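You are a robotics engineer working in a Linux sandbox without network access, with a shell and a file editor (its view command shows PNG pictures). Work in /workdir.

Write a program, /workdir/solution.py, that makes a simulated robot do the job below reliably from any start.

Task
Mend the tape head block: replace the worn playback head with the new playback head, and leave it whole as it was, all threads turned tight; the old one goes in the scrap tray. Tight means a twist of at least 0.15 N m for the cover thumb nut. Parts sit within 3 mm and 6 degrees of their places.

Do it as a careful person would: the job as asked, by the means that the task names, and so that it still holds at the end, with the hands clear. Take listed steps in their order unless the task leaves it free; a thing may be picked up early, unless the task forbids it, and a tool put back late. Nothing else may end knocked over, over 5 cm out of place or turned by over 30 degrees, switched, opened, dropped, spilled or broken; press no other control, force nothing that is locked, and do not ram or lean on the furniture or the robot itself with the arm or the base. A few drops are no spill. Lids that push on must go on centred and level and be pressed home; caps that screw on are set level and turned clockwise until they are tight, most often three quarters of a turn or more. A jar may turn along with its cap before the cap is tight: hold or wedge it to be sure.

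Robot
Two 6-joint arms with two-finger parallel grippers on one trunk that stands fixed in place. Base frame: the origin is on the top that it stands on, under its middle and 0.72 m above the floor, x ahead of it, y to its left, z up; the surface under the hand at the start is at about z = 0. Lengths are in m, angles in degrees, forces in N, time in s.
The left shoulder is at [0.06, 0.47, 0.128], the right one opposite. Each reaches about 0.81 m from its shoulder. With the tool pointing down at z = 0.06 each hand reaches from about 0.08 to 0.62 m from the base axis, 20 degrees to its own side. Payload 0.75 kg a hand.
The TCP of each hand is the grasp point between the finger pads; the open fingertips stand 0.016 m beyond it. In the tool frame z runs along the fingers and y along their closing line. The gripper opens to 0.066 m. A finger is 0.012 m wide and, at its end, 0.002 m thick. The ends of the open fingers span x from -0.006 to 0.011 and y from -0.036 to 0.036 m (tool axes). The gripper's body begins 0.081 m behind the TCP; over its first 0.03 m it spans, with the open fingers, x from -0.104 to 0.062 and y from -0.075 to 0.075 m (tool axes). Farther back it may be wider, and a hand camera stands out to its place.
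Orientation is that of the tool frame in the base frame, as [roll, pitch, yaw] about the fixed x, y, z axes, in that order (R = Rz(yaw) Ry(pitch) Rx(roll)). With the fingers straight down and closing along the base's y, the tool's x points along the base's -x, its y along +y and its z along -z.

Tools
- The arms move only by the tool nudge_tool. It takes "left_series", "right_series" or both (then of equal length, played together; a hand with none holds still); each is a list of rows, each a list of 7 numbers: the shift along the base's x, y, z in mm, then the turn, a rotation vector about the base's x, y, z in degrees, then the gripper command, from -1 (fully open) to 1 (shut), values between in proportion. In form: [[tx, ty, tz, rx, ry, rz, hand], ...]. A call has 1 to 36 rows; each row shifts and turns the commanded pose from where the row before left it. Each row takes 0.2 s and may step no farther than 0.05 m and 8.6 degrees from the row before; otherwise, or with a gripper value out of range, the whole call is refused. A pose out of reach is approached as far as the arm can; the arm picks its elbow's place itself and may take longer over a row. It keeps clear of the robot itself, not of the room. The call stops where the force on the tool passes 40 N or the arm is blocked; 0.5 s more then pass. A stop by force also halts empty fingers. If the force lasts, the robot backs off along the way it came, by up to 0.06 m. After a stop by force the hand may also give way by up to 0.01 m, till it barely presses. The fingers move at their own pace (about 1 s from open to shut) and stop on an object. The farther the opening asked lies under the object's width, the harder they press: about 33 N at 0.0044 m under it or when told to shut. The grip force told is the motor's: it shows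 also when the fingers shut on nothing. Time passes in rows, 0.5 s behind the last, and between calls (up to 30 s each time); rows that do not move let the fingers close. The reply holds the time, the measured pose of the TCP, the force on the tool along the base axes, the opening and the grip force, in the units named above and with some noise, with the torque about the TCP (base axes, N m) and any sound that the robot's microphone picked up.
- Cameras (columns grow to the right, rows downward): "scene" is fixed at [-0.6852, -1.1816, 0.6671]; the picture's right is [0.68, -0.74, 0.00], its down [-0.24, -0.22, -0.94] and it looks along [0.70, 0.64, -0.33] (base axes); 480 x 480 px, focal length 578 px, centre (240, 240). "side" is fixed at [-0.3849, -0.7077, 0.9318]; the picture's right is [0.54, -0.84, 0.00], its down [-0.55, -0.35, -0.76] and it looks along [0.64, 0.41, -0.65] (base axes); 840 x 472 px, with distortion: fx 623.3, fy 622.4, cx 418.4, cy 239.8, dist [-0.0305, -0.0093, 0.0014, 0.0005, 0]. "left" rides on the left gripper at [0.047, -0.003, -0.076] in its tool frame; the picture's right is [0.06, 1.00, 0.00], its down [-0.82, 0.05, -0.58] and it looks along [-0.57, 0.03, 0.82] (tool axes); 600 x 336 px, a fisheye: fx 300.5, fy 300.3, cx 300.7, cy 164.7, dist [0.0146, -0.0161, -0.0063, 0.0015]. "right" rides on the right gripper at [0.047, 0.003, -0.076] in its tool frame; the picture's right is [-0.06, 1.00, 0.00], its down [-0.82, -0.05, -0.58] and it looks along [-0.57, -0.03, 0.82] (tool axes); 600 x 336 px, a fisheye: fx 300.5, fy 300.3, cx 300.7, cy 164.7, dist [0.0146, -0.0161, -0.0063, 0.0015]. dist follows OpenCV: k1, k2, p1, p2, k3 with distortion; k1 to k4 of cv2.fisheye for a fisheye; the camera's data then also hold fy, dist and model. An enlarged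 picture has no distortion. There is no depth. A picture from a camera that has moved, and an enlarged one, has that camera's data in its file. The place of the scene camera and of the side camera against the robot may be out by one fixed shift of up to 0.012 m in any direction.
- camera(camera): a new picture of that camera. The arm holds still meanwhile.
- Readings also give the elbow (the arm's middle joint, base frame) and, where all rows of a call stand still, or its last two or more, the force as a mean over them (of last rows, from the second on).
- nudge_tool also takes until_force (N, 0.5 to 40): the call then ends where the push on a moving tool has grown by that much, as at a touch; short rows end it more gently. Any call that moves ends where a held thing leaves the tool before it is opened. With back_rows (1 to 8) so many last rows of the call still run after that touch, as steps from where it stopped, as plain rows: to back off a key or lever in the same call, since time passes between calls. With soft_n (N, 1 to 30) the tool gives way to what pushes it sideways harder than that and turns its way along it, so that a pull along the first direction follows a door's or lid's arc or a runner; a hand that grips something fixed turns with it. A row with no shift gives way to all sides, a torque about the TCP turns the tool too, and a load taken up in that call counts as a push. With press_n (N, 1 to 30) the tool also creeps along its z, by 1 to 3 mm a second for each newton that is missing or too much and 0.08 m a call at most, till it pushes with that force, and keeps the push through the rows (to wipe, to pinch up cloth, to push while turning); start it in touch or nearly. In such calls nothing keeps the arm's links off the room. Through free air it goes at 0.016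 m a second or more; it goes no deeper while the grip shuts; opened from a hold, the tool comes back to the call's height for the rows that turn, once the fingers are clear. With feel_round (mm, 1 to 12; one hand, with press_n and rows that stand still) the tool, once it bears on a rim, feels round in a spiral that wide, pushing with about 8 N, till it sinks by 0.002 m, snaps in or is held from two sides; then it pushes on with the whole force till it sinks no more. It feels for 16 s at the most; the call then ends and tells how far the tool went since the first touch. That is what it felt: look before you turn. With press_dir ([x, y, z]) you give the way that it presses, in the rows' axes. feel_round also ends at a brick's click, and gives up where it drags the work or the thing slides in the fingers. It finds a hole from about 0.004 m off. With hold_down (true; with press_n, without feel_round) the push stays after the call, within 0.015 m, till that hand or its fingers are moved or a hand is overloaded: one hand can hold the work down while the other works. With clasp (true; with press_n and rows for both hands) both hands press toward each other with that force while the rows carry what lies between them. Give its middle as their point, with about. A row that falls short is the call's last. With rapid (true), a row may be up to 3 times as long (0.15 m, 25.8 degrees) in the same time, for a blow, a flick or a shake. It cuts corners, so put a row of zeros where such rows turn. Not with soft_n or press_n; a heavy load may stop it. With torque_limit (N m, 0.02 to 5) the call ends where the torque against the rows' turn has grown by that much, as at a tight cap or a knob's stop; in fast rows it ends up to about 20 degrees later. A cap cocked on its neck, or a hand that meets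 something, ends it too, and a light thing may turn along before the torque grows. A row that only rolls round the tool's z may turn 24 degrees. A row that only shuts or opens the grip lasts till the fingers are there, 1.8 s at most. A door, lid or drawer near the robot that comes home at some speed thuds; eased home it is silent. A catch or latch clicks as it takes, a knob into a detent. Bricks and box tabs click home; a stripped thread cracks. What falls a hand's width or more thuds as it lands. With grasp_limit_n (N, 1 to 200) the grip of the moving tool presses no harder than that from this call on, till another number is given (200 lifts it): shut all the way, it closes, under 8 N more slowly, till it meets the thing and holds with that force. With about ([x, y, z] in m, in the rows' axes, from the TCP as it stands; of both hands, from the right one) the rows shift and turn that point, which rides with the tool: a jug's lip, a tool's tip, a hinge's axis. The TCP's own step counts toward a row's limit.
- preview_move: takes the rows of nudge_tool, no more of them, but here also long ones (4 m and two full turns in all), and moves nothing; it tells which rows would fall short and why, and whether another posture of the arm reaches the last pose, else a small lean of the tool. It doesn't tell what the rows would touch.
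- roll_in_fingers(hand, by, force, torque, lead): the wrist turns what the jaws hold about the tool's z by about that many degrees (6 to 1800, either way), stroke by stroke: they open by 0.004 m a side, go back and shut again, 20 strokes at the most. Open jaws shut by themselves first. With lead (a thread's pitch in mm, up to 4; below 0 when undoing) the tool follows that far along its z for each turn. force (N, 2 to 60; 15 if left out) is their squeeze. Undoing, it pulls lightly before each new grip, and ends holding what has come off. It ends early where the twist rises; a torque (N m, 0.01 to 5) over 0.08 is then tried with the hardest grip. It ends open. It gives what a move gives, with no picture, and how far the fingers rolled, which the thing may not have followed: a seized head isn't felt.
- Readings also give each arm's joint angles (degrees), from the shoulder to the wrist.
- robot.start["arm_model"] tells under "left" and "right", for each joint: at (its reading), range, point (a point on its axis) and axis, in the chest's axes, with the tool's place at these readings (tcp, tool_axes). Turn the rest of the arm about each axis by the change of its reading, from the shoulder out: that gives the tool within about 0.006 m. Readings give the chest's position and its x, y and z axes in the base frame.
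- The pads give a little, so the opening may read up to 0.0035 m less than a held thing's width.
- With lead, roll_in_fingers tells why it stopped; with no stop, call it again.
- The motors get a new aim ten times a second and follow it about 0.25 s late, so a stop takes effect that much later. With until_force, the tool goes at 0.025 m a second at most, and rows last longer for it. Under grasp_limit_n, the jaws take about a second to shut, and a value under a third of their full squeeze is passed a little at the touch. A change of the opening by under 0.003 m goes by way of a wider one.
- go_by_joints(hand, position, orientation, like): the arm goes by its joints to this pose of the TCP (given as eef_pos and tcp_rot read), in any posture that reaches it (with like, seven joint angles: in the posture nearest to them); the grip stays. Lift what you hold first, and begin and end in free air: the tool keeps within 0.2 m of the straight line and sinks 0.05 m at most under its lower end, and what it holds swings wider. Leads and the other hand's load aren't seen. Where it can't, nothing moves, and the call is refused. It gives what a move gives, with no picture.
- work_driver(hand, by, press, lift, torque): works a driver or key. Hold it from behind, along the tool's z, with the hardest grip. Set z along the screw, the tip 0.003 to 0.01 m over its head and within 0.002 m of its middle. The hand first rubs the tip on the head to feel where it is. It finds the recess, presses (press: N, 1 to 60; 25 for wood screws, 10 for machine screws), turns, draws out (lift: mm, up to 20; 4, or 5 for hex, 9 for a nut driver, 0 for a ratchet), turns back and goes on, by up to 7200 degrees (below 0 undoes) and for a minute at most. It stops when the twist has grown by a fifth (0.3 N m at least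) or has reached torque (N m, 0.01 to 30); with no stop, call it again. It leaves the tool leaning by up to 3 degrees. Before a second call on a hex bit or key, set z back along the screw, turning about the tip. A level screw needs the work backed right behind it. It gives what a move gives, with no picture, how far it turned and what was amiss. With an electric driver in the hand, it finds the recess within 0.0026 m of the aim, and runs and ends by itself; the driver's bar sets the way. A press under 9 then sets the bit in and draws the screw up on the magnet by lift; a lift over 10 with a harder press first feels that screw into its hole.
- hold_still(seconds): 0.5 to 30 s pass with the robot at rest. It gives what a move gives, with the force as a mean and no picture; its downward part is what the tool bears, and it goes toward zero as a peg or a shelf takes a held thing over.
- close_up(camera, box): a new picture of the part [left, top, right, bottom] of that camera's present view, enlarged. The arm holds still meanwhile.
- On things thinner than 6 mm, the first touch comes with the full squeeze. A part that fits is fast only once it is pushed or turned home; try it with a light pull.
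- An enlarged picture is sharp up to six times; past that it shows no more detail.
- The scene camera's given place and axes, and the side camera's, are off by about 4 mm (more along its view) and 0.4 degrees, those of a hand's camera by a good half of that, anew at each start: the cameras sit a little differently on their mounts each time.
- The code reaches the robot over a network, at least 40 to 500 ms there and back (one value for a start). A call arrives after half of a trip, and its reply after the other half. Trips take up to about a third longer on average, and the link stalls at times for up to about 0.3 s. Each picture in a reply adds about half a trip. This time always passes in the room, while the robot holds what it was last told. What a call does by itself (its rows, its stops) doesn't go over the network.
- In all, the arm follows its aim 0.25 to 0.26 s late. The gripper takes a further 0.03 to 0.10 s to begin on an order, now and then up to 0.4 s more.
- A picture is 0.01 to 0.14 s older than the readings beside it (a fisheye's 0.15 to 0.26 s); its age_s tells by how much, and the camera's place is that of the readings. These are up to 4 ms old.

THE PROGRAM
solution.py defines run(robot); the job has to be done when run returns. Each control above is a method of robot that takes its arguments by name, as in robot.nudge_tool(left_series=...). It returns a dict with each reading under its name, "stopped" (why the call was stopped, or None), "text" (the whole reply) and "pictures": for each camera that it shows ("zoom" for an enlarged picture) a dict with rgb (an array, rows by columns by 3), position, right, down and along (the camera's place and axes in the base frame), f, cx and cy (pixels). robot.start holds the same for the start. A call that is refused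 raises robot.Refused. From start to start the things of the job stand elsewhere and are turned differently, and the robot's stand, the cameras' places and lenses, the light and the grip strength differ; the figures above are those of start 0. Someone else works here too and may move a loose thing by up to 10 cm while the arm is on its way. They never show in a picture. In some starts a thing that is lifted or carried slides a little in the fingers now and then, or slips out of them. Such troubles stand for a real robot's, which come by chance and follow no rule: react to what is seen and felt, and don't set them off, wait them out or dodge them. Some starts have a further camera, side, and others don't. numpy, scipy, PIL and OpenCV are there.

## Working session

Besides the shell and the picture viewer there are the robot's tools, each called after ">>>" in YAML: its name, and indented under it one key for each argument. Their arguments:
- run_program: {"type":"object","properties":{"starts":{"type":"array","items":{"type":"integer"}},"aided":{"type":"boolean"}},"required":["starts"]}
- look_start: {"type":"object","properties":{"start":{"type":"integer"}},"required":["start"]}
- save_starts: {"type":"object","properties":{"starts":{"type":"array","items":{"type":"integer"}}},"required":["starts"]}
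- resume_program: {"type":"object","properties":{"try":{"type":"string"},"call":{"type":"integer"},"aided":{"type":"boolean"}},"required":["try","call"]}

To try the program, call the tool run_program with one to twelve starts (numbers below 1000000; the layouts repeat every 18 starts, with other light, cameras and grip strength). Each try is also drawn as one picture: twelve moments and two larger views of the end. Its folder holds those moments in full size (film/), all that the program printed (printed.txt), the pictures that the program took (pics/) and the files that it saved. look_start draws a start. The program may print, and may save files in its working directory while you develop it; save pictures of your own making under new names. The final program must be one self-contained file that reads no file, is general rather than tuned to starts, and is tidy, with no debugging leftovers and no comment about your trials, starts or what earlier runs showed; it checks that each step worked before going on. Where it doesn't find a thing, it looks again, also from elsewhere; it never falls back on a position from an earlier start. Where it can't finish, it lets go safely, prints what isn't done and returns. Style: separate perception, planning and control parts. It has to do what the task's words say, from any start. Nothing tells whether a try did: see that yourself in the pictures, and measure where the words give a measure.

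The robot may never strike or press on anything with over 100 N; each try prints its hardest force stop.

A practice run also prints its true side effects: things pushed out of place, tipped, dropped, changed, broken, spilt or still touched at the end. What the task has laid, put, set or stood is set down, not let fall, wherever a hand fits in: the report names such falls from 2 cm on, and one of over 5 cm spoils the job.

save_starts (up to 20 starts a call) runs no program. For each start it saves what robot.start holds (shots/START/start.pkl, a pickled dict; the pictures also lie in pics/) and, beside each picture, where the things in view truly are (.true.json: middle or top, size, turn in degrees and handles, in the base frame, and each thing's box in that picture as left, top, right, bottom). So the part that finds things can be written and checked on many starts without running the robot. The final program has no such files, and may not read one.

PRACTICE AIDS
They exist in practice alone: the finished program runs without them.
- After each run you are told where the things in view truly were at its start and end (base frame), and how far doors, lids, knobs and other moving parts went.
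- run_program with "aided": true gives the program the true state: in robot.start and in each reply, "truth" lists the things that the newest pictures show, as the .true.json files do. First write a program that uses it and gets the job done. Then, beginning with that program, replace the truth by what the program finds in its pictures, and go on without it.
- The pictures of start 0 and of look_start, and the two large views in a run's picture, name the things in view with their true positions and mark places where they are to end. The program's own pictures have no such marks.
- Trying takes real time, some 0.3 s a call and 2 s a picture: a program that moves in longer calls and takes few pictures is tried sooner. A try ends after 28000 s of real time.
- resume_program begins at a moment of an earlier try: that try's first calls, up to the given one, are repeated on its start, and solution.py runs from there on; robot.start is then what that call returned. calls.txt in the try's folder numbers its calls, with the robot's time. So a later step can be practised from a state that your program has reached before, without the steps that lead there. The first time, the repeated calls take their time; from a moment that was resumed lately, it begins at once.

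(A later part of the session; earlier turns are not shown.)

>>> run_program:
  starts: [235,237,238,239,241,243,245,246,247,249,250,251]
  aided: true

```text
start 235: the program ran to its end; ended at 1776 s after 749 calls; force stops 0; side effects: none; picture: runs/037_start235/film.png
truly, at the start (base frame, m): head block plate middle [0.346, 0.04, 0.037], turned 72.0 degrees; tape guide middle [0.36, -0.049, 0.032], turned 72.0 degrees; tape guide middle [0.41, 0.103, 0.032], turned 72.0 degrees; hum shield middle [0.361, 0.085, 0.037], turned 72.0 degrees; head cover middle [0.346, 0.04, 0.067], turned 72.0 degrees; erase head middle [0.331, -0.006, 0.035], turned 72.0 degrees; record head middle [0.346, 0.04, 0.035], turned 72.0 degrees; playback head middle [0.455, 0.161, 0.016], turned 143.0 degrees; cover thumb nut middle [0.318, -0.044, 0.069], turned 72.0 degrees; cover thumb nut middle [0.374, 0.123, 0.069], turned 72.0 degrees; scrap top [0.128, 0.177, 0.004], turned 31.0 degrees; spare head board middle [0.396, 0.325, 0.009], turned 36.0 degrees; scrap tray middle [0.128, 0.177, 0.011], turned 31.0 degrees
truly, at the end (base frame, m): head block plate middle [0.345, 0.041, 0.037], turned 72.0 degrees; tape guide middle [0.36, -0.048, 0.032], turned 73.0 degrees; tape guide middle [0.408, 0.104, 0.032], turned 73.0 degrees; hum shield middle [0.359, 0.086, 0.037], turned 72.0 degrees; head cover middle [0.346, 0.041, 0.067], turned -107.0 degrees; erase head middle [0.33, -0.005, 0.035], turned 72.0 degrees; record head middle [0.345, 0.041, 0.035], turned 72.0 degrees; playback head middle [0.359, 0.087, 0.035], turned 72.0 degrees; cover thumb nut middle [0.318, -0.043, 0.069], turned -134.0 degrees; cover thumb nut middle [0.371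, 0.125, 0.069], turned 151.0 degrees; worn playback head middle [0.127, 0.177, 0.02], turned 1.0 degrees; scrap top [0.128, 0.177, 0.004], turned 31.0 degrees; spare head board middle [0.396, 0.325, 0.009], turned 36.0 degrees; scrap tray middle [0.128, 0.177, 0.011], turned 31.0 degrees
#179 Could not take off the cover yet: TEST DROP cover row 8 of 12 at [535.6 293.9  44.1] yaw112 up1.00.
#274 Could not fit the new head yet: TEST DROP new head row 4 of 14 at [407.6 128.5  86. ] yaw113 up1.00.
#362 Could not fit the hum shield yet: TEST DROP hum shield row 8 of 10 at [354.4  90.6  66.5] yaw72 up1.00.
#529 Could not tighten the first nut yet: TEST DROP first nut row 2 of 6 at [ 332.3 -101.2   82.2] yaw58 up1.00.
#610 The first nut is tight: 0.30 N m.
#748 The second nut is tight: 0.32 N m.
#748 The head block is mended.

start 237: the program ran to its end; ended at 1334 s after 599 calls; force stops 0; side effects: none; picture: runs/037_start237/film.png
truly, at the start (base frame, m): head block plate middle [0.281, -0.115, 0.037], turned -98.0 degrees; tape guide middle [0.252, -0.03, 0.032], turned -98.0 degrees; tape guide middle [0.229, -0.189, 0.032], turned -98.0 degrees; hum shield middle [0.274, -0.163, 0.037], turned -98.0 degrees; head cover middle [0.281, -0.115, 0.067], turned -98.0 degrees; erase head middle [0.288, -0.068, 0.035], turned -98.0 degrees; record head middle [0.281, -0.115, 0.035], turned -98.0 degrees; playback head middle [0.318, -0.365, 0.011], turned 42.0 degrees; cover thumb nut middle [0.294, -0.028, 0.069], turned -98.0 degrees; cover thumb nut middle [0.268, -0.203, 0.069], turned -98.0 degrees; worn playback head middle [0.274, -0.163, 0.035], turned -98.0 degrees; scrap top [0.256, 0.117, 0.004], turned -80.0 degrees; scrap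 tray middle [0.256, 0.117, 0.011], turned -80.0 degrees; spare head board middle [0.328, -0.297, 0.009], turned -99.0 degrees; head block leaflet middle [0.562, -0.413, 0.133], turned -93.0 degrees
truly, at the end (base frame, m): head block plate middle [0.281, -0.116, 0.037], turned -98.0 degrees; tape guide middle [0.251, -0.031, 0.032], turned -98.0 degrees; tape guide middle [0.229, -0.19, 0.032], turned -98.0 degrees; hum shield middle [0.274, -0.163, 0.037], turned -98.0 degrees; head cover middle [0.281, -0.116, 0.067], turned -98.0 degrees; erase head middle [0.287, -0.069, 0.035], turned -98.0 degrees; record head middle [0.281, -0.116, 0.035], turned -98.0 degrees; playback head middle [0.274, -0.164, 0.035], turned -98.0 degrees; cover thumb nut middle [0.293, -0.029, 0.069], turned 28.0 degrees; cover thumb nut middle [0.268, -0.203, 0.069], turned 3.0 degrees; worn playback head middle [0.256, 0.116, 0.02], turned 40.0 degrees; scrap top [0.256, 0.117, 0.004], turned -80.0 degrees; spare head board middle [0.328, -0.297, 0.009], turned -100.0 degrees; head block leaflet middle [0.562, -0.413, 0.133], turned -93.0 degrees
#160 Could not take off the cover yet: TEST DROP cover row 7 of 15 at [ 287.5 -337.6   72.4] yaw-120 up1.00.
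#267 Could not fit the new head yet: TEST DROP new head row 4 of 19 at [ 263.9 -261.7   47.8] yaw23 up0.17.
#353 Could not fit the hum shield yet: TEST DROP hum shield row 0 of 9 at [ 175.8 -265.7   47.5] yaw-68 up1.00.
#414 Could not fit the cover yet: TEST DROP cover row 2 of 21 at [ 309.4 -454.5   38.4] yaw173 up1.00.
#526 The first nut is tight: 0.27 N m.
#598 The second nut is tight: 0.30 N m.
#598 The head block is mended.

start 238: the program ran to its end; ended at 3562 s after 1377 calls; force stops 0; side effects: none; picture: runs/037_start238/film.png
truly, at the start (base frame, m): head block plate middle [0.248, -0.1, 0.037], turned -102.0 degrees; tape guide middle [0.224, -0.013, 0.032], turned -102.0 degrees; tape guide middle [0.191, -0.17, 0.032], turned -102.0 degrees; hum shield middle [0.238, -0.147, 0.037], turned -102.0 degrees; head cover middle [0.248, -0.1, 0.067], turned -102.0 degrees; erase head middle [0.258, -0.053, 0.035], turned -102.0 degrees; record head middle [0.248, -0.1, 0.035], turned -102.0 degrees; playback head middle [0.371, -0.088, 0.016], turned 86.0 degrees; cover thumb nut middle [0.266, -0.013, 0.069], turned -102.0 degrees; cover thumb nut middle [0.23, -0.186, 0.069], turned -102.0 degrees; worn playback head middle [0.238, -0.147, 0.035], turned -102.0 degrees; scrap top [0.266, 0.114, 0.004], turned -85.0 degrees; head block leaflet middle [0.559, -0.466, 0.133], turned -104.0 degrees; spare head board middle [0.344, -0.298, 0.009], turned -85.0 degrees; scrap tray middle [0.266, 0.114, 0.011], turned -85.0 degrees
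truly, at the end (base frame, m): head block plate middle [0.248, -0.099, 0.037], turned -102.0 degrees; tape guide middle [0.224, -0.013, 0.032], turned -102.0 degrees; tape guide middle [0.192, -0.17, 0.032], turned -102.0 degrees; hum shield middle [0.239, -0.146, 0.037], turned -102.0 degrees; head cover middle [0.248, -0.099, 0.067], turned 78.0 degrees; record head middle [0.248, -0.099, 0.035], turned -102.0 degrees; playback head middle [0.238, -0.146, 0.035], turned -102.0 degrees; cover thumb nut middle [0.266, -0.013, 0.069], turned -115.0 degrees; cover thumb nut middle [0.232, -0.286, 0.01], turned -67.0 degrees; worn playback head middle [0.266, 0.113, 0.02], turned 5.0 degrees; scrap top [0.266, 0.114, 0.004], turned -85.0 degrees; spare head board middle [0.344, -0.298, 0.009], turned -85.0 degrees; head block leaflet middle [0.559, -0.466, 0.133], turned -104.0 degrees
#219 Could not put the worn head in the scrap tray yet: TEST DROP worn head row 1 of 9 at [223.5 -97.1  64.1] yaw-99 up1.00.
#304 Could not fit the hum shield yet: TEST DROP hum shield row 6 of 10 at [ 249.1 -172.7   89. ] yaw-101 up1.00.
#431 Could not fit the cover yet: TEST DROP cover row 6 of 13 at [ 338.4 -240.7   70. ] yaw-120 up1.00.
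#562 The first nut is tight: 0.26 N m.
#656 Could not tighten the second nut yet: a pose was out of reach.
#783 Could not tighten the second nut yet: the second nut was not found.
#901 Could not tighten the second nut yet: the second nut was not found.
#1012 Could not tighten the second nut yet: the second nut was not found.
#1138 Could not tighten the second nut yet: the second nut was not found.
#1226 Could not tighten the second nut yet: a pose was out of reach.
#1257 Could not tighten the second nut yet: the second nut is not where it was.
#1376 Could not tighten the second nut yet: the second nut was not found.
#1376 Not done: tighten the second nut.

start 239: the program ran to its end; ended at 1475 s after 550 calls; force stops 0; side effects: none; picture: runs/037_start239/film.png
truly, at the start (base frame, m): head block plate middle [0.202, -0.034, 0.037], turned -46.0 degrees; tape guide middle [0.117, -0.005, 0.032], turned -46.0 degrees; tape guide middle [0.228, -0.12, 0.032], turned -46.0 degrees; hum shield middle [0.235, -0.068, 0.037], turned -46.0 degrees; head cover middle [0.202, -0.034, 0.067], turned -46.0 degrees; erase head middle [0.168, 0.001, 0.035], turned -46.0 degrees; record head middle [0.202, -0.034, 0.035], turned -46.0 degrees; playback head middle [0.38, -0.121, 0.016], turned -77.0 degrees; cover thumb nut middle [0.141, 0.03, 0.069], turned -46.0 degrees; cover thumb nut middle [0.263, -0.097, 0.069], turned -46.0 degrees; worn playback head middle [0.235, -0.068, 0.035], turned -46.0 degrees; scrap top [0.256, 0.179, 0.004], turned -105.0 degrees; spare head board middle [0.343, -0.279, 0.009], turned -64.0 degrees; scrap tray middle [0.256, 0.179, 0.011], turned -105.0 degrees; head block leaflet middle [0.541, -0.497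, 0.133], turned -91.0 degrees
truly, at the end (base frame, m): head block plate middle [0.201, -0.034, 0.037], turned -46.0 degrees; tape guide middle [0.117, -0.005, 0.032], turned -46.0 degrees; tape guide middle [0.227, -0.121, 0.032], turned -46.0 degrees; hum shield middle [0.235, -0.069, 0.037], turned -46.0 degrees; head cover middle [0.2, -0.034, 0.067], turned 134.0 degrees; erase head middle [0.168, 0.0, 0.035], turned -46.0 degrees; record head middle [0.201, -0.034, 0.035], turned -46.0 degrees; playback head middle [0.234, -0.069, 0.035], turned -47.0 degrees; cover thumb nut middle [0.141, 0.029, 0.069], turned 20.0 degrees; cover thumb nut middle [0.262, -0.098, 0.069], turned 63.0 degrees; worn playback head middle [0.257, 0.179, 0.02], turned -135.0 degrees; scrap top [0.256, 0.179, 0.004], turned -105.0 degrees; head block leaflet middle [0.541, -0.497, 0.133], turned -91.0 degrees; spare head board middle [0.343, -0.279, 0.009], turned -64.0 degrees; scrap tray middle [0.256, 0.179, 0.011], turned -105.0 degrees
#164 Could not take off the cover yet: TEST DROP cover row 4 of 8 at [367.8  60.7  51.3] yaw-79 up1.00.
#200 Could not take off the hum shield yet: TEST DROP hum shield row 7 of 8 at [ 120.1 -223.7   35.4] yaw0 up1.00.
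#265 Could not fit the new head yet: TEST DROP new head row 5 of 10 at [264.3 -68.7  88.8] yaw-49 up1.00.
#382 Could not fit the cover yet: TEST DROP cover row 9 of 11 at [211.3 -32.3  87.6] yaw-46 up1.00.
#487 The first nut is tight: 0.28 N m.
#549 The second nut is tight: 0.28 N m.
#549 The head block is mended.

start 241: the program ran to its end; ended at 1095 s after 381 calls; force stops 0; side effects: none; picture: runs/037_start241/film.png
truly, at the start (base frame, m): head block plate middle [0.353, -0.142, 0.037], turned -42.0 degrees; tape guide middle [0.266, -0.119, 0.032], turned -42.0 degrees; tape guide middle [0.384, -0.226, 0.032], turned -42.0 degrees; hum shield middle [0.388, -0.174, 0.037], turned -42.0 degrees; head cover middle [0.353, -0.142, 0.067], turned -42.0 degrees; erase head middle [0.317, -0.11, 0.035], turned -42.0 degrees; record head middle [0.353, -0.142, 0.035], turned -42.0 degrees; playback head middle [0.347, -0.313, 0.025], turned 35.0 degrees; cover thumb nut middle [0.287, -0.083, 0.069], turned -42.0 degrees; cover thumb nut middle [0.418, -0.201, 0.069], turned -42.0 degrees; worn playback head middle [0.388, -0.174, 0.035], turned -42.0 degrees; scrap top [0.269, 0.081, 0.004], turned -98.0 degrees; scrap tray middle [0.269, 0.081, 0.011], turned -98.0 degrees; spare head board middle [0.311, -0.335, 0.009], turned -106.0 degrees; head block leaflet middle [0.549, -0.517, 0.133], turned -90.0 degrees
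truly, at the end (base frame, m): head block plate middle [0.354, -0.141, 0.037], turned -41.0 degrees; tape guide middle [0.267, -0.119, 0.032], turned -41.0 degrees; tape guide middle [0.387, -0.225, 0.032], turned -60.0 degrees; hum shield middle [0.488, -0.076, 0.02], turned -60.0 degrees; head cover middle [0.309, -0.547, 0.009], turned -60.0 degrees; erase head middle [0.318, -0.11, 0.035], turned -41.0 degrees; record head middle [0.354, -0.141, 0.035], turned -41.0 degrees; playback head middle [0.4, -0.266, 0.011], turned 34.0 degrees; cover thumb nut middle [0.199, -0.183, 0.008], turned 69.0 degrees; cover thumb nut middle [0.416, 0.103, 0.008], turned 127.0 degrees; worn playback head middle [0.303, 0.068, 0.015], turned -19.0 degrees; scrap top [0.269, 0.081, 0.004], turned -98.0 degrees; spare head board middle [0.311, -0.335, 0.009], turned -106.0 degrees; head block leaflet middle [0.549, -0.517, 0.133], turned -90.0 degrees
#153 Could not take off the second nut yet: TEST DROP second nut row 2 of 8 at [ 284.7 -235.1   75.8] yaw-35 up1.00.
#176 Could not take off the second nut yet: the right arm fell short by 0.019 m and 3 degrees.
#209 Could not take off the cover yet: TEST DROP cover row 7 of 9 at [ 120.2 -257.8   35.9] yaw-60 up1.00.
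#250 Could not take off the hum shield yet: TEST DROP hum shield row 3 of 10 at [ 305.9 -211.7   66. ] yaw-61 up1.00.
#293 Could not put the worn head in the scrap tray yet: TEST DROP worn head row 1 of 14 at [ 377.  -137.7   65.3] yaw-54 up1.00.
#346 Could not fit the new head yet: TEST DROP new head row 4 of 12 at [ 364.9 -248.1   58.6] yaw-7 up1.00.
#368 Could not fit the new head yet: no arm can take the new head to its place.
#370 Could not fit the new head yet: no arm can take the new head to its place.
#372 Could not fit the new head yet: no arm can take the new head to its place.
#374 Could not fit the new head yet: no arm can take the new head to its place.
#376 Could not fit the new head yet: no arm can take the new head to its place.
#378 Could not fit the new head yet: no arm can take the new head to its place.
#380 Could not fit the new head yet: no arm can take the new head to its place.
#380 Not done: fit the new head; fit the hum shield; fit the cover; tighten the first nut; tighten the second nut.

start 243: the program ran to its end; ended at 1449 s after 632 calls; force stops 0; side effects: none; picture: runs/037_start243/film.png
truly, at the start (base frame, m): head block plate middle [0.32, -0.02, 0.037], turned 32.0 degrees; tape guide middle [0.274, -0.097, 0.032], turned 32.0 degrees; tape guide middle [0.41, -0.013, 0.032], turned 32.0 degrees; hum shield middle [0.361, 0.005, 0.037], turned 32.0 degrees; head cover middle [0.32, -0.02, 0.067], turned 32.0 degrees; erase head middle [0.279, -0.045, 0.035], turned 32.0 degrees; record head middle [0.32, -0.02, 0.035], turned 32.0 degrees; playback head middle [0.388, 0.182, 0.011], turned 163.0 degrees; cover thumb nut middle [0.245, -0.066, 0.069], turned 32.0 degrees; cover thumb nut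 middle [0.395, 0.026, 0.069], turned 32.0 degrees; worn playback head middle [0.361, 0.005, 0.035], turned 32.0 degrees; scrap top [0.172, 0.137, 0.004], turned 96.0 degrees; spare head board middle [0.431, 0.256, 0.009], turned 50.0 degrees; scrap tray middle [0.172, 0.137, 0.011], turned 96.0 degrees
truly, at the end (base frame, m): head block plate middle [0.32, -0.02, 0.037], turned 32.0 degrees; tape guide middle [0.274, -0.097, 0.032], turned 31.0 degrees; tape guide middle [0.409, -0.012, 0.032], turned 31.0 degrees; hum shield middle [0.36, 0.005, 0.037], turned 122.0 degrees; head cover middle [0.32, -0.021, 0.067], turned -148.0 degrees; erase head middle [0.279, -0.046, 0.035], turned 32.0 degrees; record head middle [0.32, -0.02, 0.035], turned 32.0 degrees; playback head middle [0.361, 0.006, 0.035], turned 33.0 degrees; cover thumb nut middle [0.246, -0.067, 0.069], turned 135.0 degrees; cover thumb nut middle [0.394, 0.027, 0.069], turned -142.0 degrees; worn playback head middle [0.173, 0.137, 0.02], turned 36.0 degrees; scrap top [0.172, 0.137, 0.004], turned 96.0 degrees; head block leaflet middle [0.43, 0.62, 0.133], turned 35.0 degrees; spare head board middle [0.431, 0.256, 0.009], turned 50.0 degrees
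#182 Could not take off the cover yet: TEST DROP cover row 0 of 11 at [286.8 -43.6  88.5] yaw44 up1.00.
#221 Could not take off the hum shield yet: TEST DROP hum shield row 9 of 11 at [156.4 280.2  34.5] yaw0 up1.00.
#325 Could not fit the new head yet: TEST DROP new head row 2 of 9 at [338.4  96.4  38. ] yaw67 up1.00.
#441 Could not fit the cover yet: TEST DROP cover row 14 of 15 at [317.4 -16.5  88.6] yaw32 up1.00.
#561 The first nut is tight: 0.29 N m.
#631 The second nut is tight: 0.27 N m.
#631 The head block is mended.

start 245: the program ran to its end; ended at 3323 s after 1299 calls; force stops 0; side effects: none; picture: runs/037_start245/film.png
truly, at the start (base frame, m): head block plate middle [0.197, -0.034, 0.037], turned -99.0 degrees; tape guide middle [0.168, 0.051, 0.032], turned -99.0 degrees; tape guide middle [0.144, -0.107, 0.032], turned -99.0 degrees; hum shield middle [0.19, -0.082, 0.037], turned -99.0 degrees; head cover middle [0.197, -0.034, 0.067], turned -99.0 degrees; erase head middle [0.204, 0.013, 0.035], turned -99.0 degrees; record head middle [0.197, -0.034, 0.035], turned -99.0 degrees; playback head middle [0.09, -0.249, 0.011], turned -4.0 degrees; cover thumb nut middle [0.21, 0.053, 0.069], turned -99.0 degrees; cover thumb nut middle [0.184, -0.121, 0.069], turned -99.0 degrees; worn playback head middle [0.19, -0.082, 0.035], turned -99.0 degrees; scrap top [0.13, 0.179, 0.004], turned -73.0 degrees; head block leaflet middle [0.431, -0.36, 0.133], turned -85.0 degrees; spare head board middle [0.164, -0.234, 0.009], turned -60.0 degrees; scrap tray middle [0.13, 0.179, 0.011], turned -73.0 degrees
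truly, at the end (base frame, m): head block plate middle [0.201, -0.027, 0.037], turned -101.0 degrees; tape guide middle [0.175, 0.059, 0.032], turned -100.0 degrees; tape guide middle [0.146, -0.098, 0.032], turned -101.0 degrees; hum shield middle [0.191, -0.074, 0.037], turned -101.0 degrees; head cover middle [0.2, -0.027, 0.067], turned -101.0 degrees; erase head middle [0.209, 0.02, 0.035], turned -101.0 degrees; record head middle [0.201, -0.027, 0.035], turned -101.0 degrees; playback head middle [0.192, -0.074, 0.035], turned -101.0 degrees; cover thumb nut middle [0.217, 0.06, 0.069], turned -149.0 degrees; cover thumb nut middle [0.185, -0.113, 0.069], turned -16.0 degrees; worn playback head middle [0.133, 0.187, 0.015], turned -75.0 degrees; scrap top [0.13, 0.179, 0.004], turned -74.0 degrees; head block leaflet middle [0.431, -0.36, 0.133], turned -85.0 degrees; spare head board middle [0.164, -0.234, 0.009], turned -60.0 degrees; scrap tray middle [0.13, 0.179, 0.011], turned -74.0 degrees
#96 Could not take off the first nut yet: TEST DROP first nut row 4 of 6 at [299.1 174.9  32.7] yaw-90 up1.00.
#205 Could not put the worn head in the scrap tray yet: TEST DROP worn head row 3 of 18 at [182.3 -45.5  60.3] yaw-75 up1.00.
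#248 Could not fit the new head yet: a pose was out of reach.
#319 Could not fit the new head yet: TEST DROP new head row 3 of 13 at [ 117.6 -120.    58. ] yaw-56 up1.00.
#362 Could not fit the hum shield yet: the hum shield is not where it was.
#429 Could not fit the hum shield yet: TEST DROP hum shield row 4 of 15 at [248.6 173.2  53.8] yaw-144 up0.48.
#557 Could not fit the cover yet: TEST DROP cover row 3 of 10 at [322.2  37.6  61.6] yaw-94 up1.00.
#638 Could not tighten the first nut yet: the first nut is not on its seat.
#679 Could not tighten the first nut yet: the first nut is not on its seat.
#720 Could not tighten the first nut yet: the first nut is not on its seat.
#855 Could not tighten the first nut yet: the first nut was not found.
#899 Could not tighten the first nut yet: the first nut is not on its seat.
#1033 Could not tighten the first nut yet: the left arm fell short by 0.022 m and 2 degrees.
#1124 The first nut is tight: 0.36 N m.
#1145 Could not tighten the second nut yet: TEST DROP second nut row 13 of 15 at [ 186.3 -126.4   90.1] yaw-115 up1.00.
#1266 Could not tighten the second nut yet: stopped in row 20 (right hand): the held thing left the tool; the commanded pose is now the measured one.
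#1298 The second nut is tight: 0.32 N m.
#1298 The head block is mended.

start 246: the program ran to its end; ended at 2109 s after 936 calls; force stops 0; side effects: none; picture: runs/037_start246/film.png
truly, at the start (base frame, m): head block plate middle [0.217, -0.097, 0.037], turned -138.0 degrees; tape guide middle [0.248, -0.012, 0.032], turned -138.0 degrees; tape guide middle [0.13, -0.12, 0.032], turned -138.0 degrees; hum shield middle [0.181, -0.129, 0.037], turned -138.0 degrees; head cover middle [0.217, -0.097, 0.067], turned -138.0 degrees; erase head middle [0.252, -0.064, 0.035], turned -138.0 degrees; record head middle [0.217, -0.097, 0.035], turned -138.0 degrees; playback head middle [0.351, -0.269, 0.016], turned -101.0 degrees; cover thumb nut middle [0.282, -0.037, 0.069], turned -138.0 degrees; cover thumb nut middle [0.152, -0.156, 0.069], turned -138.0 degrees; worn playback head middle [0.181, -0.129, 0.035], turned -138.0 degrees; scrap top [0.217, 0.114, 0.004], turned -102.0 degrees; scrap tray middle [0.217, 0.114, 0.011], turned -102.0 degrees; spare head board middle [0.209, -0.286, 0.009], turned -73.0 degrees; head block leaflet middle [0.56, -0.548, 0.133], turned -88.0 degrees
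truly, at the end (base frame, m): head block plate middle [0.217, -0.096, 0.037], turned -138.0 degrees; tape guide middle [0.248, -0.012, 0.032], turned -138.0 degrees; tape guide middle [0.13, -0.12, 0.032], turned -138.0 degrees; hum shield middle [0.181, -0.129, 0.037], turned -137.0 degrees; head cover middle [0.285, -0.131, 0.012], turned -138.0 degrees; erase head middle [0.252, -0.064, 0.035], turned -138.0 degrees; record head middle [0.217, -0.096, 0.035], turned -138.0 degrees; playback head middle [0.351, -0.269, 0.016], turned -101.0 degrees; cover thumb nut middle [0.416, -0.114, 0.008], turned -49.0 degrees; cover thumb nut middle [0.091, -0.224, 0.008], turned -56.0 degrees; worn playback head middle [0.181, -0.129, 0.035], turned -138.0 degrees; scrap top [0.217, 0.114, 0.004], turned -102.0 degrees; spare head board middle [0.209, -0.286, 0.009], turned -73.0 degrees; head block leaflet middle [0.56, -0.548, 0.133], turned -88.0 degrees
#158 Could not take off the cover yet: TEST DROP cover row 1 of 10 at [ 299.9 -105.9   89.6] yaw-132 up1.00.
#286 Could not take off the cover yet: no arm can take the cover to its place.
#393 Could not take off the cover yet: no arm can take the cover to its place.
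#501 Could not take off the cover yet: the fingers closed to 0.0000 m instead of on the cover.
#639 Could not take off the cover yet: no arm can take the cover to its place.
#782 Could not take off the cover yet: no arm can take the cover to its place.
#903 Could not take off the cover yet: no arm can take the cover to its place.
#935 Could not take off the cover yet: no arm can take the cover to its place.
#935 Not done: take off the cover; take off the hum shield; put the worn head in the scrap tray; fit the new head; fit the hum shield; fit the cover; tighten the first nut; tighten the second nut.

start 247: the program ran to its end; ended at 1490 s after 569 calls; force stops 0; side effects: none; picture: runs/037_start247/film.png
truly, at the start (base frame, m): head block plate middle [0.175, -0.149, 0.037], turned -127.0 degrees; tape guide middle [0.191, -0.06, 0.032], turned -127.0 degrees; tape guide middle [0.094, -0.188, 0.032], turned -127.0 degrees; hum shield middle [0.146, -0.187, 0.037], turned -127.0 degrees; head cover middle [0.175, -0.149, 0.067], turned -127.0 degrees; erase head middle [0.204, -0.11, 0.035], turned -127.0 degrees; record head middle [0.175, -0.149, 0.035], turned -127.0 degrees; playback head middle [0.181, -0.392, 0.016], turned -47.0 degrees; cover thumb nut middle [0.229, -0.078, 0.069], turned -127.0 degrees; cover thumb nut middle [0.122, -0.219, 0.069], turned -127.0 degrees; worn playback head middle [0.146, -0.187, 0.035], turned -127.0 degrees; scrap top [0.245, 0.057, 0.004], turned -85.0 degrees; spare head board middle [0.304, -0.377, 0.009], turned -76.0 degrees; head block leaflet middle [0.528, -0.464, 0.133], turned -82.0 degrees; first block board middle [0.29, 0.41, -0.18], turned -90.0 degrees
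truly, at the end (base frame, m): head block plate middle [0.176, -0.149, 0.037], turned -127.0 degrees; tape guide middle [0.191, -0.06, 0.032], turned -127.0 degrees; tape guide middle [0.095, -0.188, 0.032], turned -127.0 degrees; hum shield middle [0.147, -0.187, 0.037], turned -127.0 degrees; head cover middle [0.176, -0.148, 0.067], turned 53.0 degrees; erase head middle [0.205, -0.11, 0.035], turned -127.0 degrees; record head middle [0.176, -0.149, 0.035], turned -127.0 degrees; playback head middle [0.146, -0.187, 0.035], turned -128.0 degrees; cover thumb nut middle [0.229, -0.079, 0.069], turned 88.0 degrees; cover thumb nut middle [0.122, -0.219, 0.069], turned -92.0 degrees; worn playback head middle [0.235, 0.037, 0.02], turned 125.0 degrees; scrap top [0.245, 0.057, 0.004], turned -85.0 degrees; spare head board middle [0.304, -0.377, 0.009], turned -76.0 degrees; head block leaflet middle [0.528, -0.464, 0.133], turned -82.0 degrees
truly, parts that move: brown carton back bottom flap turns from 90 (shut) to 0 (open) degrees: 0 at the start, 0 to 0 on the way, 0 at the end; brown carton left bottom flap turns from 90 (shut) to 0 (open) degrees: 0 at the start, 0 to 0 on the way, 0 at the end; brown carton front bottom flap turns from 90 (shut) to 0 (open) degrees: 0 at the start, 0 to 0 on the way, 0 at the end
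#192 Could not take off the hum shield yet: TEST DROP hum shield row 2 of 20 at [ 211.1 -231.7   66.9] yaw-156 up1.00.
#218 Could not take off the hum shield yet: the hum shield met something above the table.
#225 Could not take off the hum shield yet: the hum shield met something above the table.
#390 Could not fit the cover yet: TEST DROP cover row 7 of 11 at [ 214.7 -122.5   87.8] yaw-113 up1.00.
#485 The first nut is tight: 0.29 N m.
#489 Could not tighten the second nut yet: the second nut is not where it was.
#568 The second nut is tight: 0.35 N m.
#568 The head block is mended.

start 249: the program ran to its end; ended at 2380 s after 1073 calls; force stops 0; side effects: none; picture: runs/037_start249/film.png
truly, at the start (base frame, m): head block plate middle [0.193, -0.057, 0.037], turned -106.0 degrees; tape guide middle [0.176, 0.031, 0.032], turned -106.0 degrees; tape guide middle [0.131, -0.123, 0.032], turned -106.0 degrees; hum shield middle [0.18, -0.103, 0.037], turned -106.0 degrees; head cover middle [0.193, -0.057, 0.067], turned -106.0 degrees; erase head middle [0.206, -0.011, 0.035], turned -106.0 degrees; record head middle [0.193, -0.057, 0.035], turned -106.0 degrees; playback head middle [0.36, -0.146, 0.016], turned 159.0 degrees; cover thumb nut middle [0.218, 0.027, 0.069], turned -106.0 degrees; cover thumb nut middle [0.168, -0.142, 0.069], turned -106.0 degrees; worn playback head middle [0.18, -0.103, 0.035], turned -106.0 degrees; scrap top [0.212, 0.181, 0.004], turned -92.0 degrees; spare head board middle [0.248, -0.261, 0.009], turned -116.0 degrees; scrap tray middle [0.212, 0.181, 0.011], turned -92.0 degrees; head block leaflet middle [0.476, -0.407, 0.133], turned -81.0 degrees
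truly, at the end (base frame, m): head block plate middle [0.193, -0.057, 0.037], turned -106.0 degrees; tape guide middle [0.176, 0.031, 0.032], turned -106.0 degrees; tape guide middle [0.131, -0.122, 0.032], turned -106.0 degrees; hum shield middle [0.18, -0.103, 0.037], turned -106.0 degrees; head cover middle [0.194, -0.057, 0.067], turned -106.0 degrees; erase head middle [0.207, -0.011, 0.035], turned -106.0 degrees; record head middle [0.193, -0.057, 0.035], turned -106.0 degrees; playback head middle [0.18, -0.103, 0.035], turned -106.0 degrees; cover thumb nut middle [0.218, 0.027, 0.07], turned -87.0 degrees; cover thumb nut middle [0.12, -0.221, 0.008], turned 12.0 degrees; worn playback head middle [0.201, 0.204, 0.015], turned 28.0 degrees; scrap top [0.212, 0.181, 0.004], turned -92.0 degrees; head block leaflet middle [0.476, -0.407, 0.133], turned -81.0 degrees; spare head board middle [0.248, -0.261, 0.009], turned -116.0 degrees; scrap tray middle [0.212, 0.181, 0.011], turned -92.0 degrees
truly, parts that move: brown carton left bottom flap turns from 90 (shut) to 0 (open) degrees: 0 at the start, 0 to 0 on the way, 0 at the end; brown carton back bottom flap turns from 90 (shut) to 0 (open) degrees: 0 at the start, 0 to 0 on the way, 0 at the end; brown carton front bottom flap turns from 90 (shut) to 0 (open) degrees: 0 at the start, 0 to 0 on the way, 0 at the end; brown carton right bottom flap turns from 90 (shut) to 0 (open) degrees: -0 at the start, -0 to -0 on the way, -0 at the end
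#170 Could not take off the cover yet: TEST DROP cover row 11 of 12 at [443.7 208.6  34.7] yaw-30 up1.00.
#209 Could not take off the hum shield yet: TEST DROP hum shield row 13 of 17 at [ 126.6 -274.9   52.6] yaw-11 up1.00.
#226 Could not take off the hum shield yet: a pose was out of reach.
#230 Could not take off the hum shield yet: stopped in row 4 (right hand): the arm was blocked (arm near the robot's body); the commanded pose is now the measured one.
#237 Could not take off the hum shield yet: a pose was out of reach.
#241 Could not take off the hum shield yet: stopped in row 5 (right hand): the arm was blocked (arm near the robot's body); the commanded pose is now the measured one.
#302 Could not put the worn head in the scrap tray yet: TEST DROP worn head row 1 of 8 at [223. -81.  68.] yaw-119 up1.00.
#356 Could not fit the new head yet: TEST DROP new head row 3 of 4 at [328.  -59.7  50.1] yaw150 up0.00.
#476 Could not fit the hum shield yet: TEST DROP hum shield row 18 of 31 at [232.7 -91.7  65.7] yaw174 up1.00.
#542 Could not fit the cover yet: TEST DROP cover row 5 of 19 at [393.5  43.3  55.3] yaw167 up1.00.
#595 Could not tighten the first nut yet: TEST DROP first nut row 2 of 7 at [295.5  69.1  71.1] yaw-83 up1.00.
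#636 Could not tighten the first nut yet: the first nut is not on its seat.
#680 Could not tighten the first nut yet: the first nut is not on its seat.
#802 Could not tighten the first nut yet: the first nut was not found.
#928 Could not tighten the first nut yet: the first nut was not found.
#970 Could not tighten the first nut yet: the first nut is not on its seat.
#1022 Could not tighten the first nut yet: the first nut is not on its seat.
#1072 Could not tighten the first nut yet: the first nut is not on its seat.
#1072 Not done: tighten the first nut; tighten the second nut.

start 250: the program ran to its end; ended at 1786 s after 721 calls; force stops 0; side effects: none; picture: runs/037_start250/film.png
truly, at the start (base frame, m): head block plate middle [0.256, 0.013, 0.037], turned -85.0 degrees; tape guide middle [0.208, 0.089, 0.032], turned -85.0 degrees; tape guide middle [0.222, -0.07, 0.032], turned -85.0 degrees; hum shield middle [0.26, -0.035, 0.037], turned -85.0 degrees; head cover middle [0.256, 0.013, 0.067], turned -85.0 degrees; erase head middle [0.252, 0.061, 0.035], turned -85.0 degrees; record head middle [0.256, 0.013, 0.035], turned -85.0 degrees; playback head middle [0.343, -0.196, 0.011], turned 96.0 degrees; cover thumb nut middle [0.248, 0.1, 0.069], turned -85.0 degrees; cover thumb nut middle [0.263, -0.075, 0.069], turned -85.0 degrees; worn playback head middle [0.26, -0.035, 0.035], turned -85.0 degrees; scrap top [0.307, 0.207, 0.004], turned -85.0 degrees; scrap tray middle [0.307, 0.207, 0.011], turned -85.0 degrees; spare head board middle [0.268, -0.183, 0.009], turned -86.0 degrees; head block leaflet middle [0.605, -0.402, 0.133], turned -86.0 degrees
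truly, at the end (base frame, m): head block plate middle [0.256, 0.013, 0.037], turned -85.0 degrees; tape guide middle [0.208, 0.089, 0.032], turned -85.0 degrees; tape guide middle [0.221, -0.07, 0.032], turned -85.0 degrees; hum shield middle [0.26, -0.035, 0.037], turned -86.0 degrees; head cover middle [0.256, 0.013, 0.067], turned 95.0 degrees; erase head middle [0.252, 0.061, 0.035], turned -85.0 degrees; record head middle [0.256, 0.013, 0.035], turned -85.0 degrees; playback head middle [0.26, -0.035, 0.035], turned -85.0 degrees; cover thumb nut middle [0.248, 0.1, 0.069], turned 61.0 degrees; cover thumb nut middle [0.263, -0.075, 0.069], turned -155.0 degrees; worn playback head middle [0.309, 0.207, 0.02], turned 96.0 degrees; scrap top [0.307, 0.207, 0.004], turned -85.0 degrees; scrap tray middle [0.307, 0.207, 0.011], turned -85.0 degrees; head block leaflet middle [0.605, -0.402, 0.133], turned -86.0 degrees; spare head board middle [0.268, -0.183, 0.009], turned -86.0 degrees
truly, parts that move: brown carton back bottom flap turns from 90 (shut) to 0 (open) degrees: 0 at the start, 0 to 0 on the way, 0 at the end
#155 Could not take off the second nut yet: TEST DROP second nut row 3 of 7 at [ 173.5 -190.    60.4] yaw-89 up1.00.
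#210 Could not take off the cover yet: TEST DROP cover row 2 of 10 at [351.9  68.4  69.3] yaw-87 up1.00.
#252 Could not take off the hum shield yet: TEST DROP hum shield row 9 of 12 at [ 232.7 -320.7   51.4] yaw-61 up1.00.
#328 Could not put the worn head in the scrap tray yet: TEST DROP worn head row 0 of 10 at [267.8 -25.2  63.4] yaw-90 up1.00.
#379 Could not fit the new head yet: TEST DROP new head row 10 of 13 at [ 365.5 -306.9   46.9] yaw173 up0.00.
#528 Could not fit the cover yet: TEST DROP cover row 2 of 12 at [483.1 101.   43.2] yaw-45 up1.00.
#639 The first nut is tight: 0.30 N m.
#720 The second nut is tight: 0.30 N m.
#720 The head block is mended.

start 251: the program ran to its end; ended at 1210 s after 561 calls; force stops 0; side effects: none; picture: runs/037_start251/film.png
truly, at the start (base frame, m): head block plate middle [0.304, 0.001, 0.037], turned -26.0 degrees; tape guide middle [0.214, -0.001, 0.032], turned -26.0 degrees; tape guide middle [0.357, -0.072, 0.032], turned -26.0 degrees; hum shield middle [0.347, -0.021, 0.037], turned -26.0 degrees; head cover middle [0.304, 0.001, 0.067], turned -26.0 degrees; erase head middle [0.261, 0.022, 0.035], turned -26.0 degrees; record head middle [0.304, 0.001, 0.035], turned -26.0 degrees; playback head middle [0.344, 0.34, 0.016], turned -23.0 degrees; cover thumb nut middle [0.225, 0.04, 0.069], turned -26.0 degrees; cover thumb nut middle [0.382, -0.039, 0.069], turned -26.0 degrees; scrap top [0.132, 0.147, 0.004], turned 124.0 degrees; spare head board middle [0.437, 0.279, 0.009], turned 45.0 degrees; scrap tray middle [0.132, 0.147, 0.011], turned 124.0 degrees
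truly, at the end (base frame, m): head block plate middle [0.307, 0.004, 0.037], turned -24.0 degrees; tape guide middle [0.217, -0.001, 0.032], turned -22.0 degrees; tape guide middle [0.363, -0.067, 0.032], turned -24.0 degrees; hum shield middle [0.35, -0.016, 0.037], turned -24.0 degrees; head cover middle [0.308, 0.004, 0.067], turned 156.0 degrees; erase head middle [0.263, 0.023, 0.035], turned -24.0 degrees; record head middle [0.307, 0.004, 0.035], turned -24.0 degrees; playback head middle [0.35, -0.016, 0.035], turned -25.0 degrees; cover thumb nut middle [0.226, 0.039, 0.069], turned -52.0 degrees; cover thumb nut middle [0.387, -0.032, 0.069], turned 63.0 degrees; worn playback head middle [0.134, 0.146, 0.02], turned -176.0 degrees; scrap top [0.132, 0.147, 0.004], turned 124.0 degrees; head block leaflet middle [0.441, 0.607, 0.133], turned 36.0 degrees; spare head board middle [0.437, 0.279, 0.009], turned 45.0 degrees
truly, parts that move: brown carton back wall turns from 90 (shut) to 0 (open) degrees: 178 at the start, 178 to 178 on the way, 178 at the end; brown carton back bottom flap turns from 90 (shut) to 0 (open) degrees: 0 at the start, 0 to 0 on the way, 0 at the end
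#171 Could not take off the cover yet: TEST DROP cover row 4 of 14 at [264.5 -83.6  87.3] yaw-68 up1.00.
#254 Could not fit the new head yet: TEST DROP new head row 10 of 25 at [382.9 291.7 113. ] yaw-23 up1.00.
#353 Could not fit the cover yet: TEST DROP cover row 0 of 8 at [ 213.2 -149.5   45.7] yaw-55 up1.00.
#461 The first nut is tight: 0.33 N m.
#560 The second nut is tight: 0.30 N m.
#560 The head block is mended.
```

```bash
cd /workdir; grep -nE "second nut" runs/037_start238/events.txt | grep -E "plan|STEP|closed" | head -12 | cut -c1-170; awk '{n=substr($1,2)+0} n>=560 && n<=700' runs/037_start238/events.txt | grep -vE "settle" | cut -c1-230 | head -70
```

```text
95:#107 t311 STEP take off the second nut cpu38
117:#135 t426  plan second nut right final [ 228. -296.    0.] yaw-120 up1.00 grip z [ 0.  0. -1.] q [ 46.  -5. 140.   0.  45.  16.] cpu3.0
123:#143 t444  closed second nut 0.0209 32.8
125:#145 t445  plan second nut right final [ 228. -296.    0.] yaw-120 up1.00 grip z [-0.  0. -1.] q [ 46.  -5. 141.  -0.  43.  16.] cpu3.1
409:#562 t1363 STEP tighten the second nut cpu157
859:#1255 t3206  plan second nut right halt [ 300.  -447.7   10.5] yaw180 up0.00 grip z [ 0. -1. -0.] q [  8.  -6. 140.   0.  46. -82.] cpu18.1
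#560 t1358   see head block r True 0.70/384[-0.2  0.1  0.5][-0.  -0.   0.1] [ 250.2 -101.    -0.4] yaw-103 up1.00
#561 t1363   swing r 14 top 129 miss [ 2.3  1.4 -1.9]
#562 t1363   fits 0.64/55[-0.1 -0.1  0.3][-0.  -0.2 -0. ]
#562 t1363   see head block r True 0.68/387[-0.   0.3  0.5][-0.1 -0.1  0. ] [ 250.3 -101.    -0.4] yaw-103 up1.00
#562 t1363  seating first nut 0.71/50[-0.5 -1.  -1. ][ 0.2 -0.1 -0. ] [-0.1 -0.1  0.5  0.1 -0.2 -0. ]
#562 t1363 ** The first nut is tight: 0.26 N m.
#562 t1363 STEP tighten the second nut cpu157
#563 t1367   swing r 12 top 124 miss [ 3.4  2.8 -2.3]
#565 t1373   swing r 17 top 62 miss [ 3.4  0.8 -1.9]
#567 t1382   swing r 33 top 62 miss [ 3.5  1.8 -0.5]
#568 t1382  examine second nut [ 226.9 -295.7    0. ] False 0.36/56 0.36/56 0.28/54 0.39/50 0.30/59 0.34/56 0.37/58 0.24/56 0.31/36 0.25/54 0.34/68 0.32/66 0.29/69 False cpu4
#569 t1387   swing r 7 top 161 miss [ 2.7 -0.1 -1. ]
#571 t1394   swing r 7 top 158 miss [2.6 0.8 0.6]
#573 t1399   swing r 14 top 63 miss [ 3.   1.  -2.1]
#575 t1405   swing r 17 top 62 miss [ 3.7  1.2 -1.1]
#576 t1405  examine second nut [ 308.3 -267.6    0. ] False 0.39/44 0.38/46 0.42/57 0.30/53 0.43/46 0.25/48 0.34/57 0.31/47 0.37/57 0.39/36 0.34/47 0.40/58 0.40/35 0.39/44 0.26/59 0.27/60 False cpu4
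#577 t1410   swing r 6 top 161 miss [ 1.8  1.4 -0.8]
#579 t1416   swing r 7 top 160 miss [ 2.3 -0.5 -1.3]
#580 t1416  examine second nut [ 319.9 -339.8    0. ] False 0.19/32[-0.1 -0.6  0.1][ 0.2 -0.8  0. ] False cpu1
#581 t1420   swing r 5 top 139 miss [ 2.6  0.6 -2.9]
#583 t1427   swing r 8 top 135 miss [3.6 0.9 0.1]
#585 t1433   swing r 16 top 105 miss [3.7 0.5 0.6]
#587 t1438   swing r 13 top 93 miss [ 2.7  2.5 -2.1]
#588 t1438  examine second nut [ 207.5 -162.6   16. ] False 0.66/8 0.66/8 0.23/53 0.26/58 0.00/0 0.21/56 0.00/0 0.69/13 0.27/33 0.30/12 False cpu4
#589 t1444   swing r 18 top 330 miss [ 2.3  1.4 -0.2]
#590 t1448   swing l 8 top 331 miss [ 0.2  1.8 -0.3]
#592 t1450   swing l 4 top 300 miss [ 0.1 -0.4  1.6]
#594 t1453   swing l 4 top 302 miss [-0.4 -0.4  1.6]
#596 t1456   swing l 8 top 330 miss [-1.3 -1.1  1.5]
#597 t1459   swing r 8 top 330 miss [ 2.8 -2.  -2.6]
#599 t1462   swing r 4 top 300 miss [ 2.6  1.7 -1.4]
#601 t1464   swing r 4 top 300 miss [ 3.3  1.5 -0.1]
#603 t1468   swing r 8 top 290 miss [ 2.6 -1.8 -2.1]
#605 t1474   swing r 8 top 158 miss [3.4 2.  0.7]
#607 t1480   swing r 17 top 63 miss [ 3.1  1.1 -1.3]
#609 t1489   swing r 30 top 61 miss [ 2.2  0.5 -2. ]
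#610 t1489  examine second nut [ 345.  -296.5    0. ] False 0.31/60 0.31/63 0.34/54 0.39/50 0.24/54 0.45/43 0.43/52 0.20/46 0.35/57 0.32/54 0.30/51 0.32/58 0.30/60 False cpu4
#611 t1494   swing r 7 top 139 miss [ 3.4  0.8 -5.2]
#613 t1503   swing r 18 top 134 miss [ 2.9  0.8 -0.3]
#614 t1503  examine second nut [ 209.6 -214.1    0. ] False 0.24/34[-0.4  0.3 -0. ][ 0.2 -0.1  0. ] False cpu1
#615 t1509   swing r 15 top 109 miss [ 1.6 -1.3 -4.8]
#616 t1509  examine second nut [324. 168.   0.] False 0.21/46[-0.1 -0.1  0.1][0.3 0.1 0. ] False cpu1
#617 t1517   swing r 25 top 330 miss [ 1.3  1.3 -1.9]
#618 t1522   swing l 15 top 326 miss [-1.2  0.9  2.7]
#619 t1522  examine second nut [272. 344.   0.] False 0.06/45[-0.4 -0.5 -0.2][-0.1  0.3  0. ] False cpu1
#620 t1527   swing l 13 top 300 miss [ 2.2 -3.1 -2.3]
#622 t1529   swing l 4 top 300 miss [-0.8 -1.   1.3]
#624 t1532   swing l 4 top 301 miss [ 0.2 -1.5  2.1]
#626 t1536   swing l 9 top 330 miss [-0.   0.1 -1. ]
#627 t1539   swing r 9 top 328 miss [ 1.8  0.3 -3. ]
#629 t1541   swing r 4 top 300 miss [ 3.3  1.2 -1. ]
#631 t1544   swing r 4 top 300 miss [4.3 0.7 0.9]
#633 t1548   swing r 8 top 301 miss [ 3.3 -1.2 -1.4]
#635 t1556   swing r 7 top 167 miss [4.  1.3 0. ]
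#637 t1562   swing r 17 top 62 miss [ 4.4  0.1 -2.3]
#639 t1566   swing r 11 top 60 miss [ 4.8  0.1 -1.5]
#640 t1566  examine second nut [ 345.4 -281.     0. ] False 0.38/42 0.38/42 0.34/54 0.43/53 0.39/64 0.45/56 0.39/34 0.39/57 0.39/54 0.36/40 0.51/65 0.40/53 0.40/61 False cpu4
#641 t1571   swing r 7 top 139 miss [ 4.9 -0.6 -1.1]
#643 t1578   swing r 9 top 138 miss [5.6 1.2 1.2]
#645 t1585   swing r 21 top 100 miss [2.1 1.6 0.7]
#647 t1591   swing r 15 top 108 miss [ 3.5 -1.  -0.5]
#648 t1591  examine second nut [ 188.7 -157.4   16. ] False 0.47/38 0.23/50 0.27/62 0.63/7 0.37/31 0.28/58 0.36/35 0.47/38 0.27/53 0.31/48 0.23/44 0.08/33 0.25/43 False cpu4
#649 t1598   swing r 17 top 330 miss [ 5.5 -0.4 -0.3]
#650 t1603   swing l 21 top 331 miss [-0.4 -0.  -0.5]
#653 t1614   swing l 36 top 97 miss [-1.3 -0.7 -0.4]
#655 t1614   ! ["left hand out of reach, approached as far as the arm can: row 12 (row 12: the arm would meet the robot's body; short by 0.005 m and 7.0 degrees)"] None
#656 t1619 ** Could not tighten the second nut yet: a pose was out of reach.
#659 t1626   swing l 13 top 330 miss [ 0.6 -0.5 -0.3]
#660 t1631   swing r 15 top 325 miss [3.9 1.3 0.9]
#662 t1637   swing r 17 top 63 miss [ 3.6 -0.5 -0.4]
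```

```bash
cd /workdir; grep -nE "review|aslant" runs/037_start238/events.txt | head -12 | cut -c1-170; python dev/vf.py runs/037_start238 /tmp/a.png 0.9 564:0 566:0 568:0 | cut -c1-100; grep -E "examine second nut \[ 2[23][0-9]\.[0-9]* +-2[89]" runs/037_start238/events.txt | cut -c1-250
```

```text
252:#316 t804  review second nut loose
339:#439 t1080  aslant cover [ 338.4 -240.6    0. ] True  [ 353.7 -338.7   12.3] yaw41 up0.98 [11.7 -4.3 41.1] cpu5
342:#441 t1087  review second nut lost
564 [(0, 384, np.float64(0.36)), (1, 384, np.float64(0.36)), (2, 384, np.float64(0.3)), (3, 384, np.
566 [(0, 384, np.float64(0.28)), (1, 384, np.float64(0.34)), (2, 384, np.float64(0.31)), (3, 384, np
568 [(0, 384, np.float64(0.39)), (1, 384, np.float64(0.37)), (2, 384, np.float64(0.25)), (3, 384, np
#568 t1382  examine second nut [ 226.9 -295.7    0. ] False 0.36/56 0.36/56 0.28/54 0.39/50 0.30/59 0.34/56 0.37/58 0.24/56 0.31/36 0.25/54 0.34/68 0.32/66 0.29/69 False cpu4
#665 t1646  examine second nut [ 226.9 -295.7    0. ] False 0.36/33 0.30/56 0.32/58 0.37/58 0.35/57 0.31/68 0.30/66 0.33/64 0.27/56 0.33/36 0.21/57 0.22/54 0.39/58 0.34/54 0.27/55 0.33/36 0.26/57 0.26/54 0.26/55 0.38/55 False cpu5
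#787 t1960  examine second nut [ 226.9 -295.7    0. ] False 0.25/51[ 0.7 -0.5 -1.7][ 0.3 -0.4 -0. ] False cpu1
#906 t2260  examine second nut [ 226.9 -295.7    0. ] False 0.28/55[ 0.8 -1.4  1. ][-0.4 -0.5 -0. ] False cpu1
#1021 t2549  examine second nut [ 226.9 -295.7    0. ] False 0.33/66 0.30/56 0.33/40 0.26/52 0.32/55 0.34/59 0.37/58 0.33/66 0.28/66 0.30/68 0.25/56 0.33/36 0.24/52 False cpu5
#1045 t2620  examine second nut [ 231.6 -280.2    0. ] False 0.37/59 0.37/59 0.35/61 0.35/54 0.23/55 0.27/38 0.44/56 0.28/52 0.32/60 0.39/52 0.29/55 0.34/54 0.39/61 0.30/69 0.31/70 0.36/63 0.29/52 0.21/57 0.38/63 False cpu6
#1146 t2889  examine second nut [ 226.9 -295.7    0. ] False 0.40/36 0.34/57 0.40/61 0.37/57 0.31/57 0.35/40 0.24/54 0.34/67 0.29/70 0.31/68 0.28/56 0.32/37 0.16/55 False cpu4
#1235 t3138  examine second nut [ 226.9 -295.7    0. ] False 0.34/67 0.31/58 0.38/62 0.34/58 0.29/56 0.33/40 0.32/52 0.28/56 0.35/37 0.25/52 0.34/67 0.28/67 0.29/70 False cpu6
#1255 t3206  examine second nut [ 237.8 -284.8    0. ] True  [ 231.5 -296.4   10.4] yaw178 up0.01 cpu6
#1265 t3257  examine second nut [ 231.8 -288.8    0. ] False 0.34/59 0.23/55 0.37/52 0.51/57 0.34/59 0.34/60 0.37/57 0.31/69 0.29/68 0.28/65 0.29/57 0.34/40 0.34/58 False cpu6
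```

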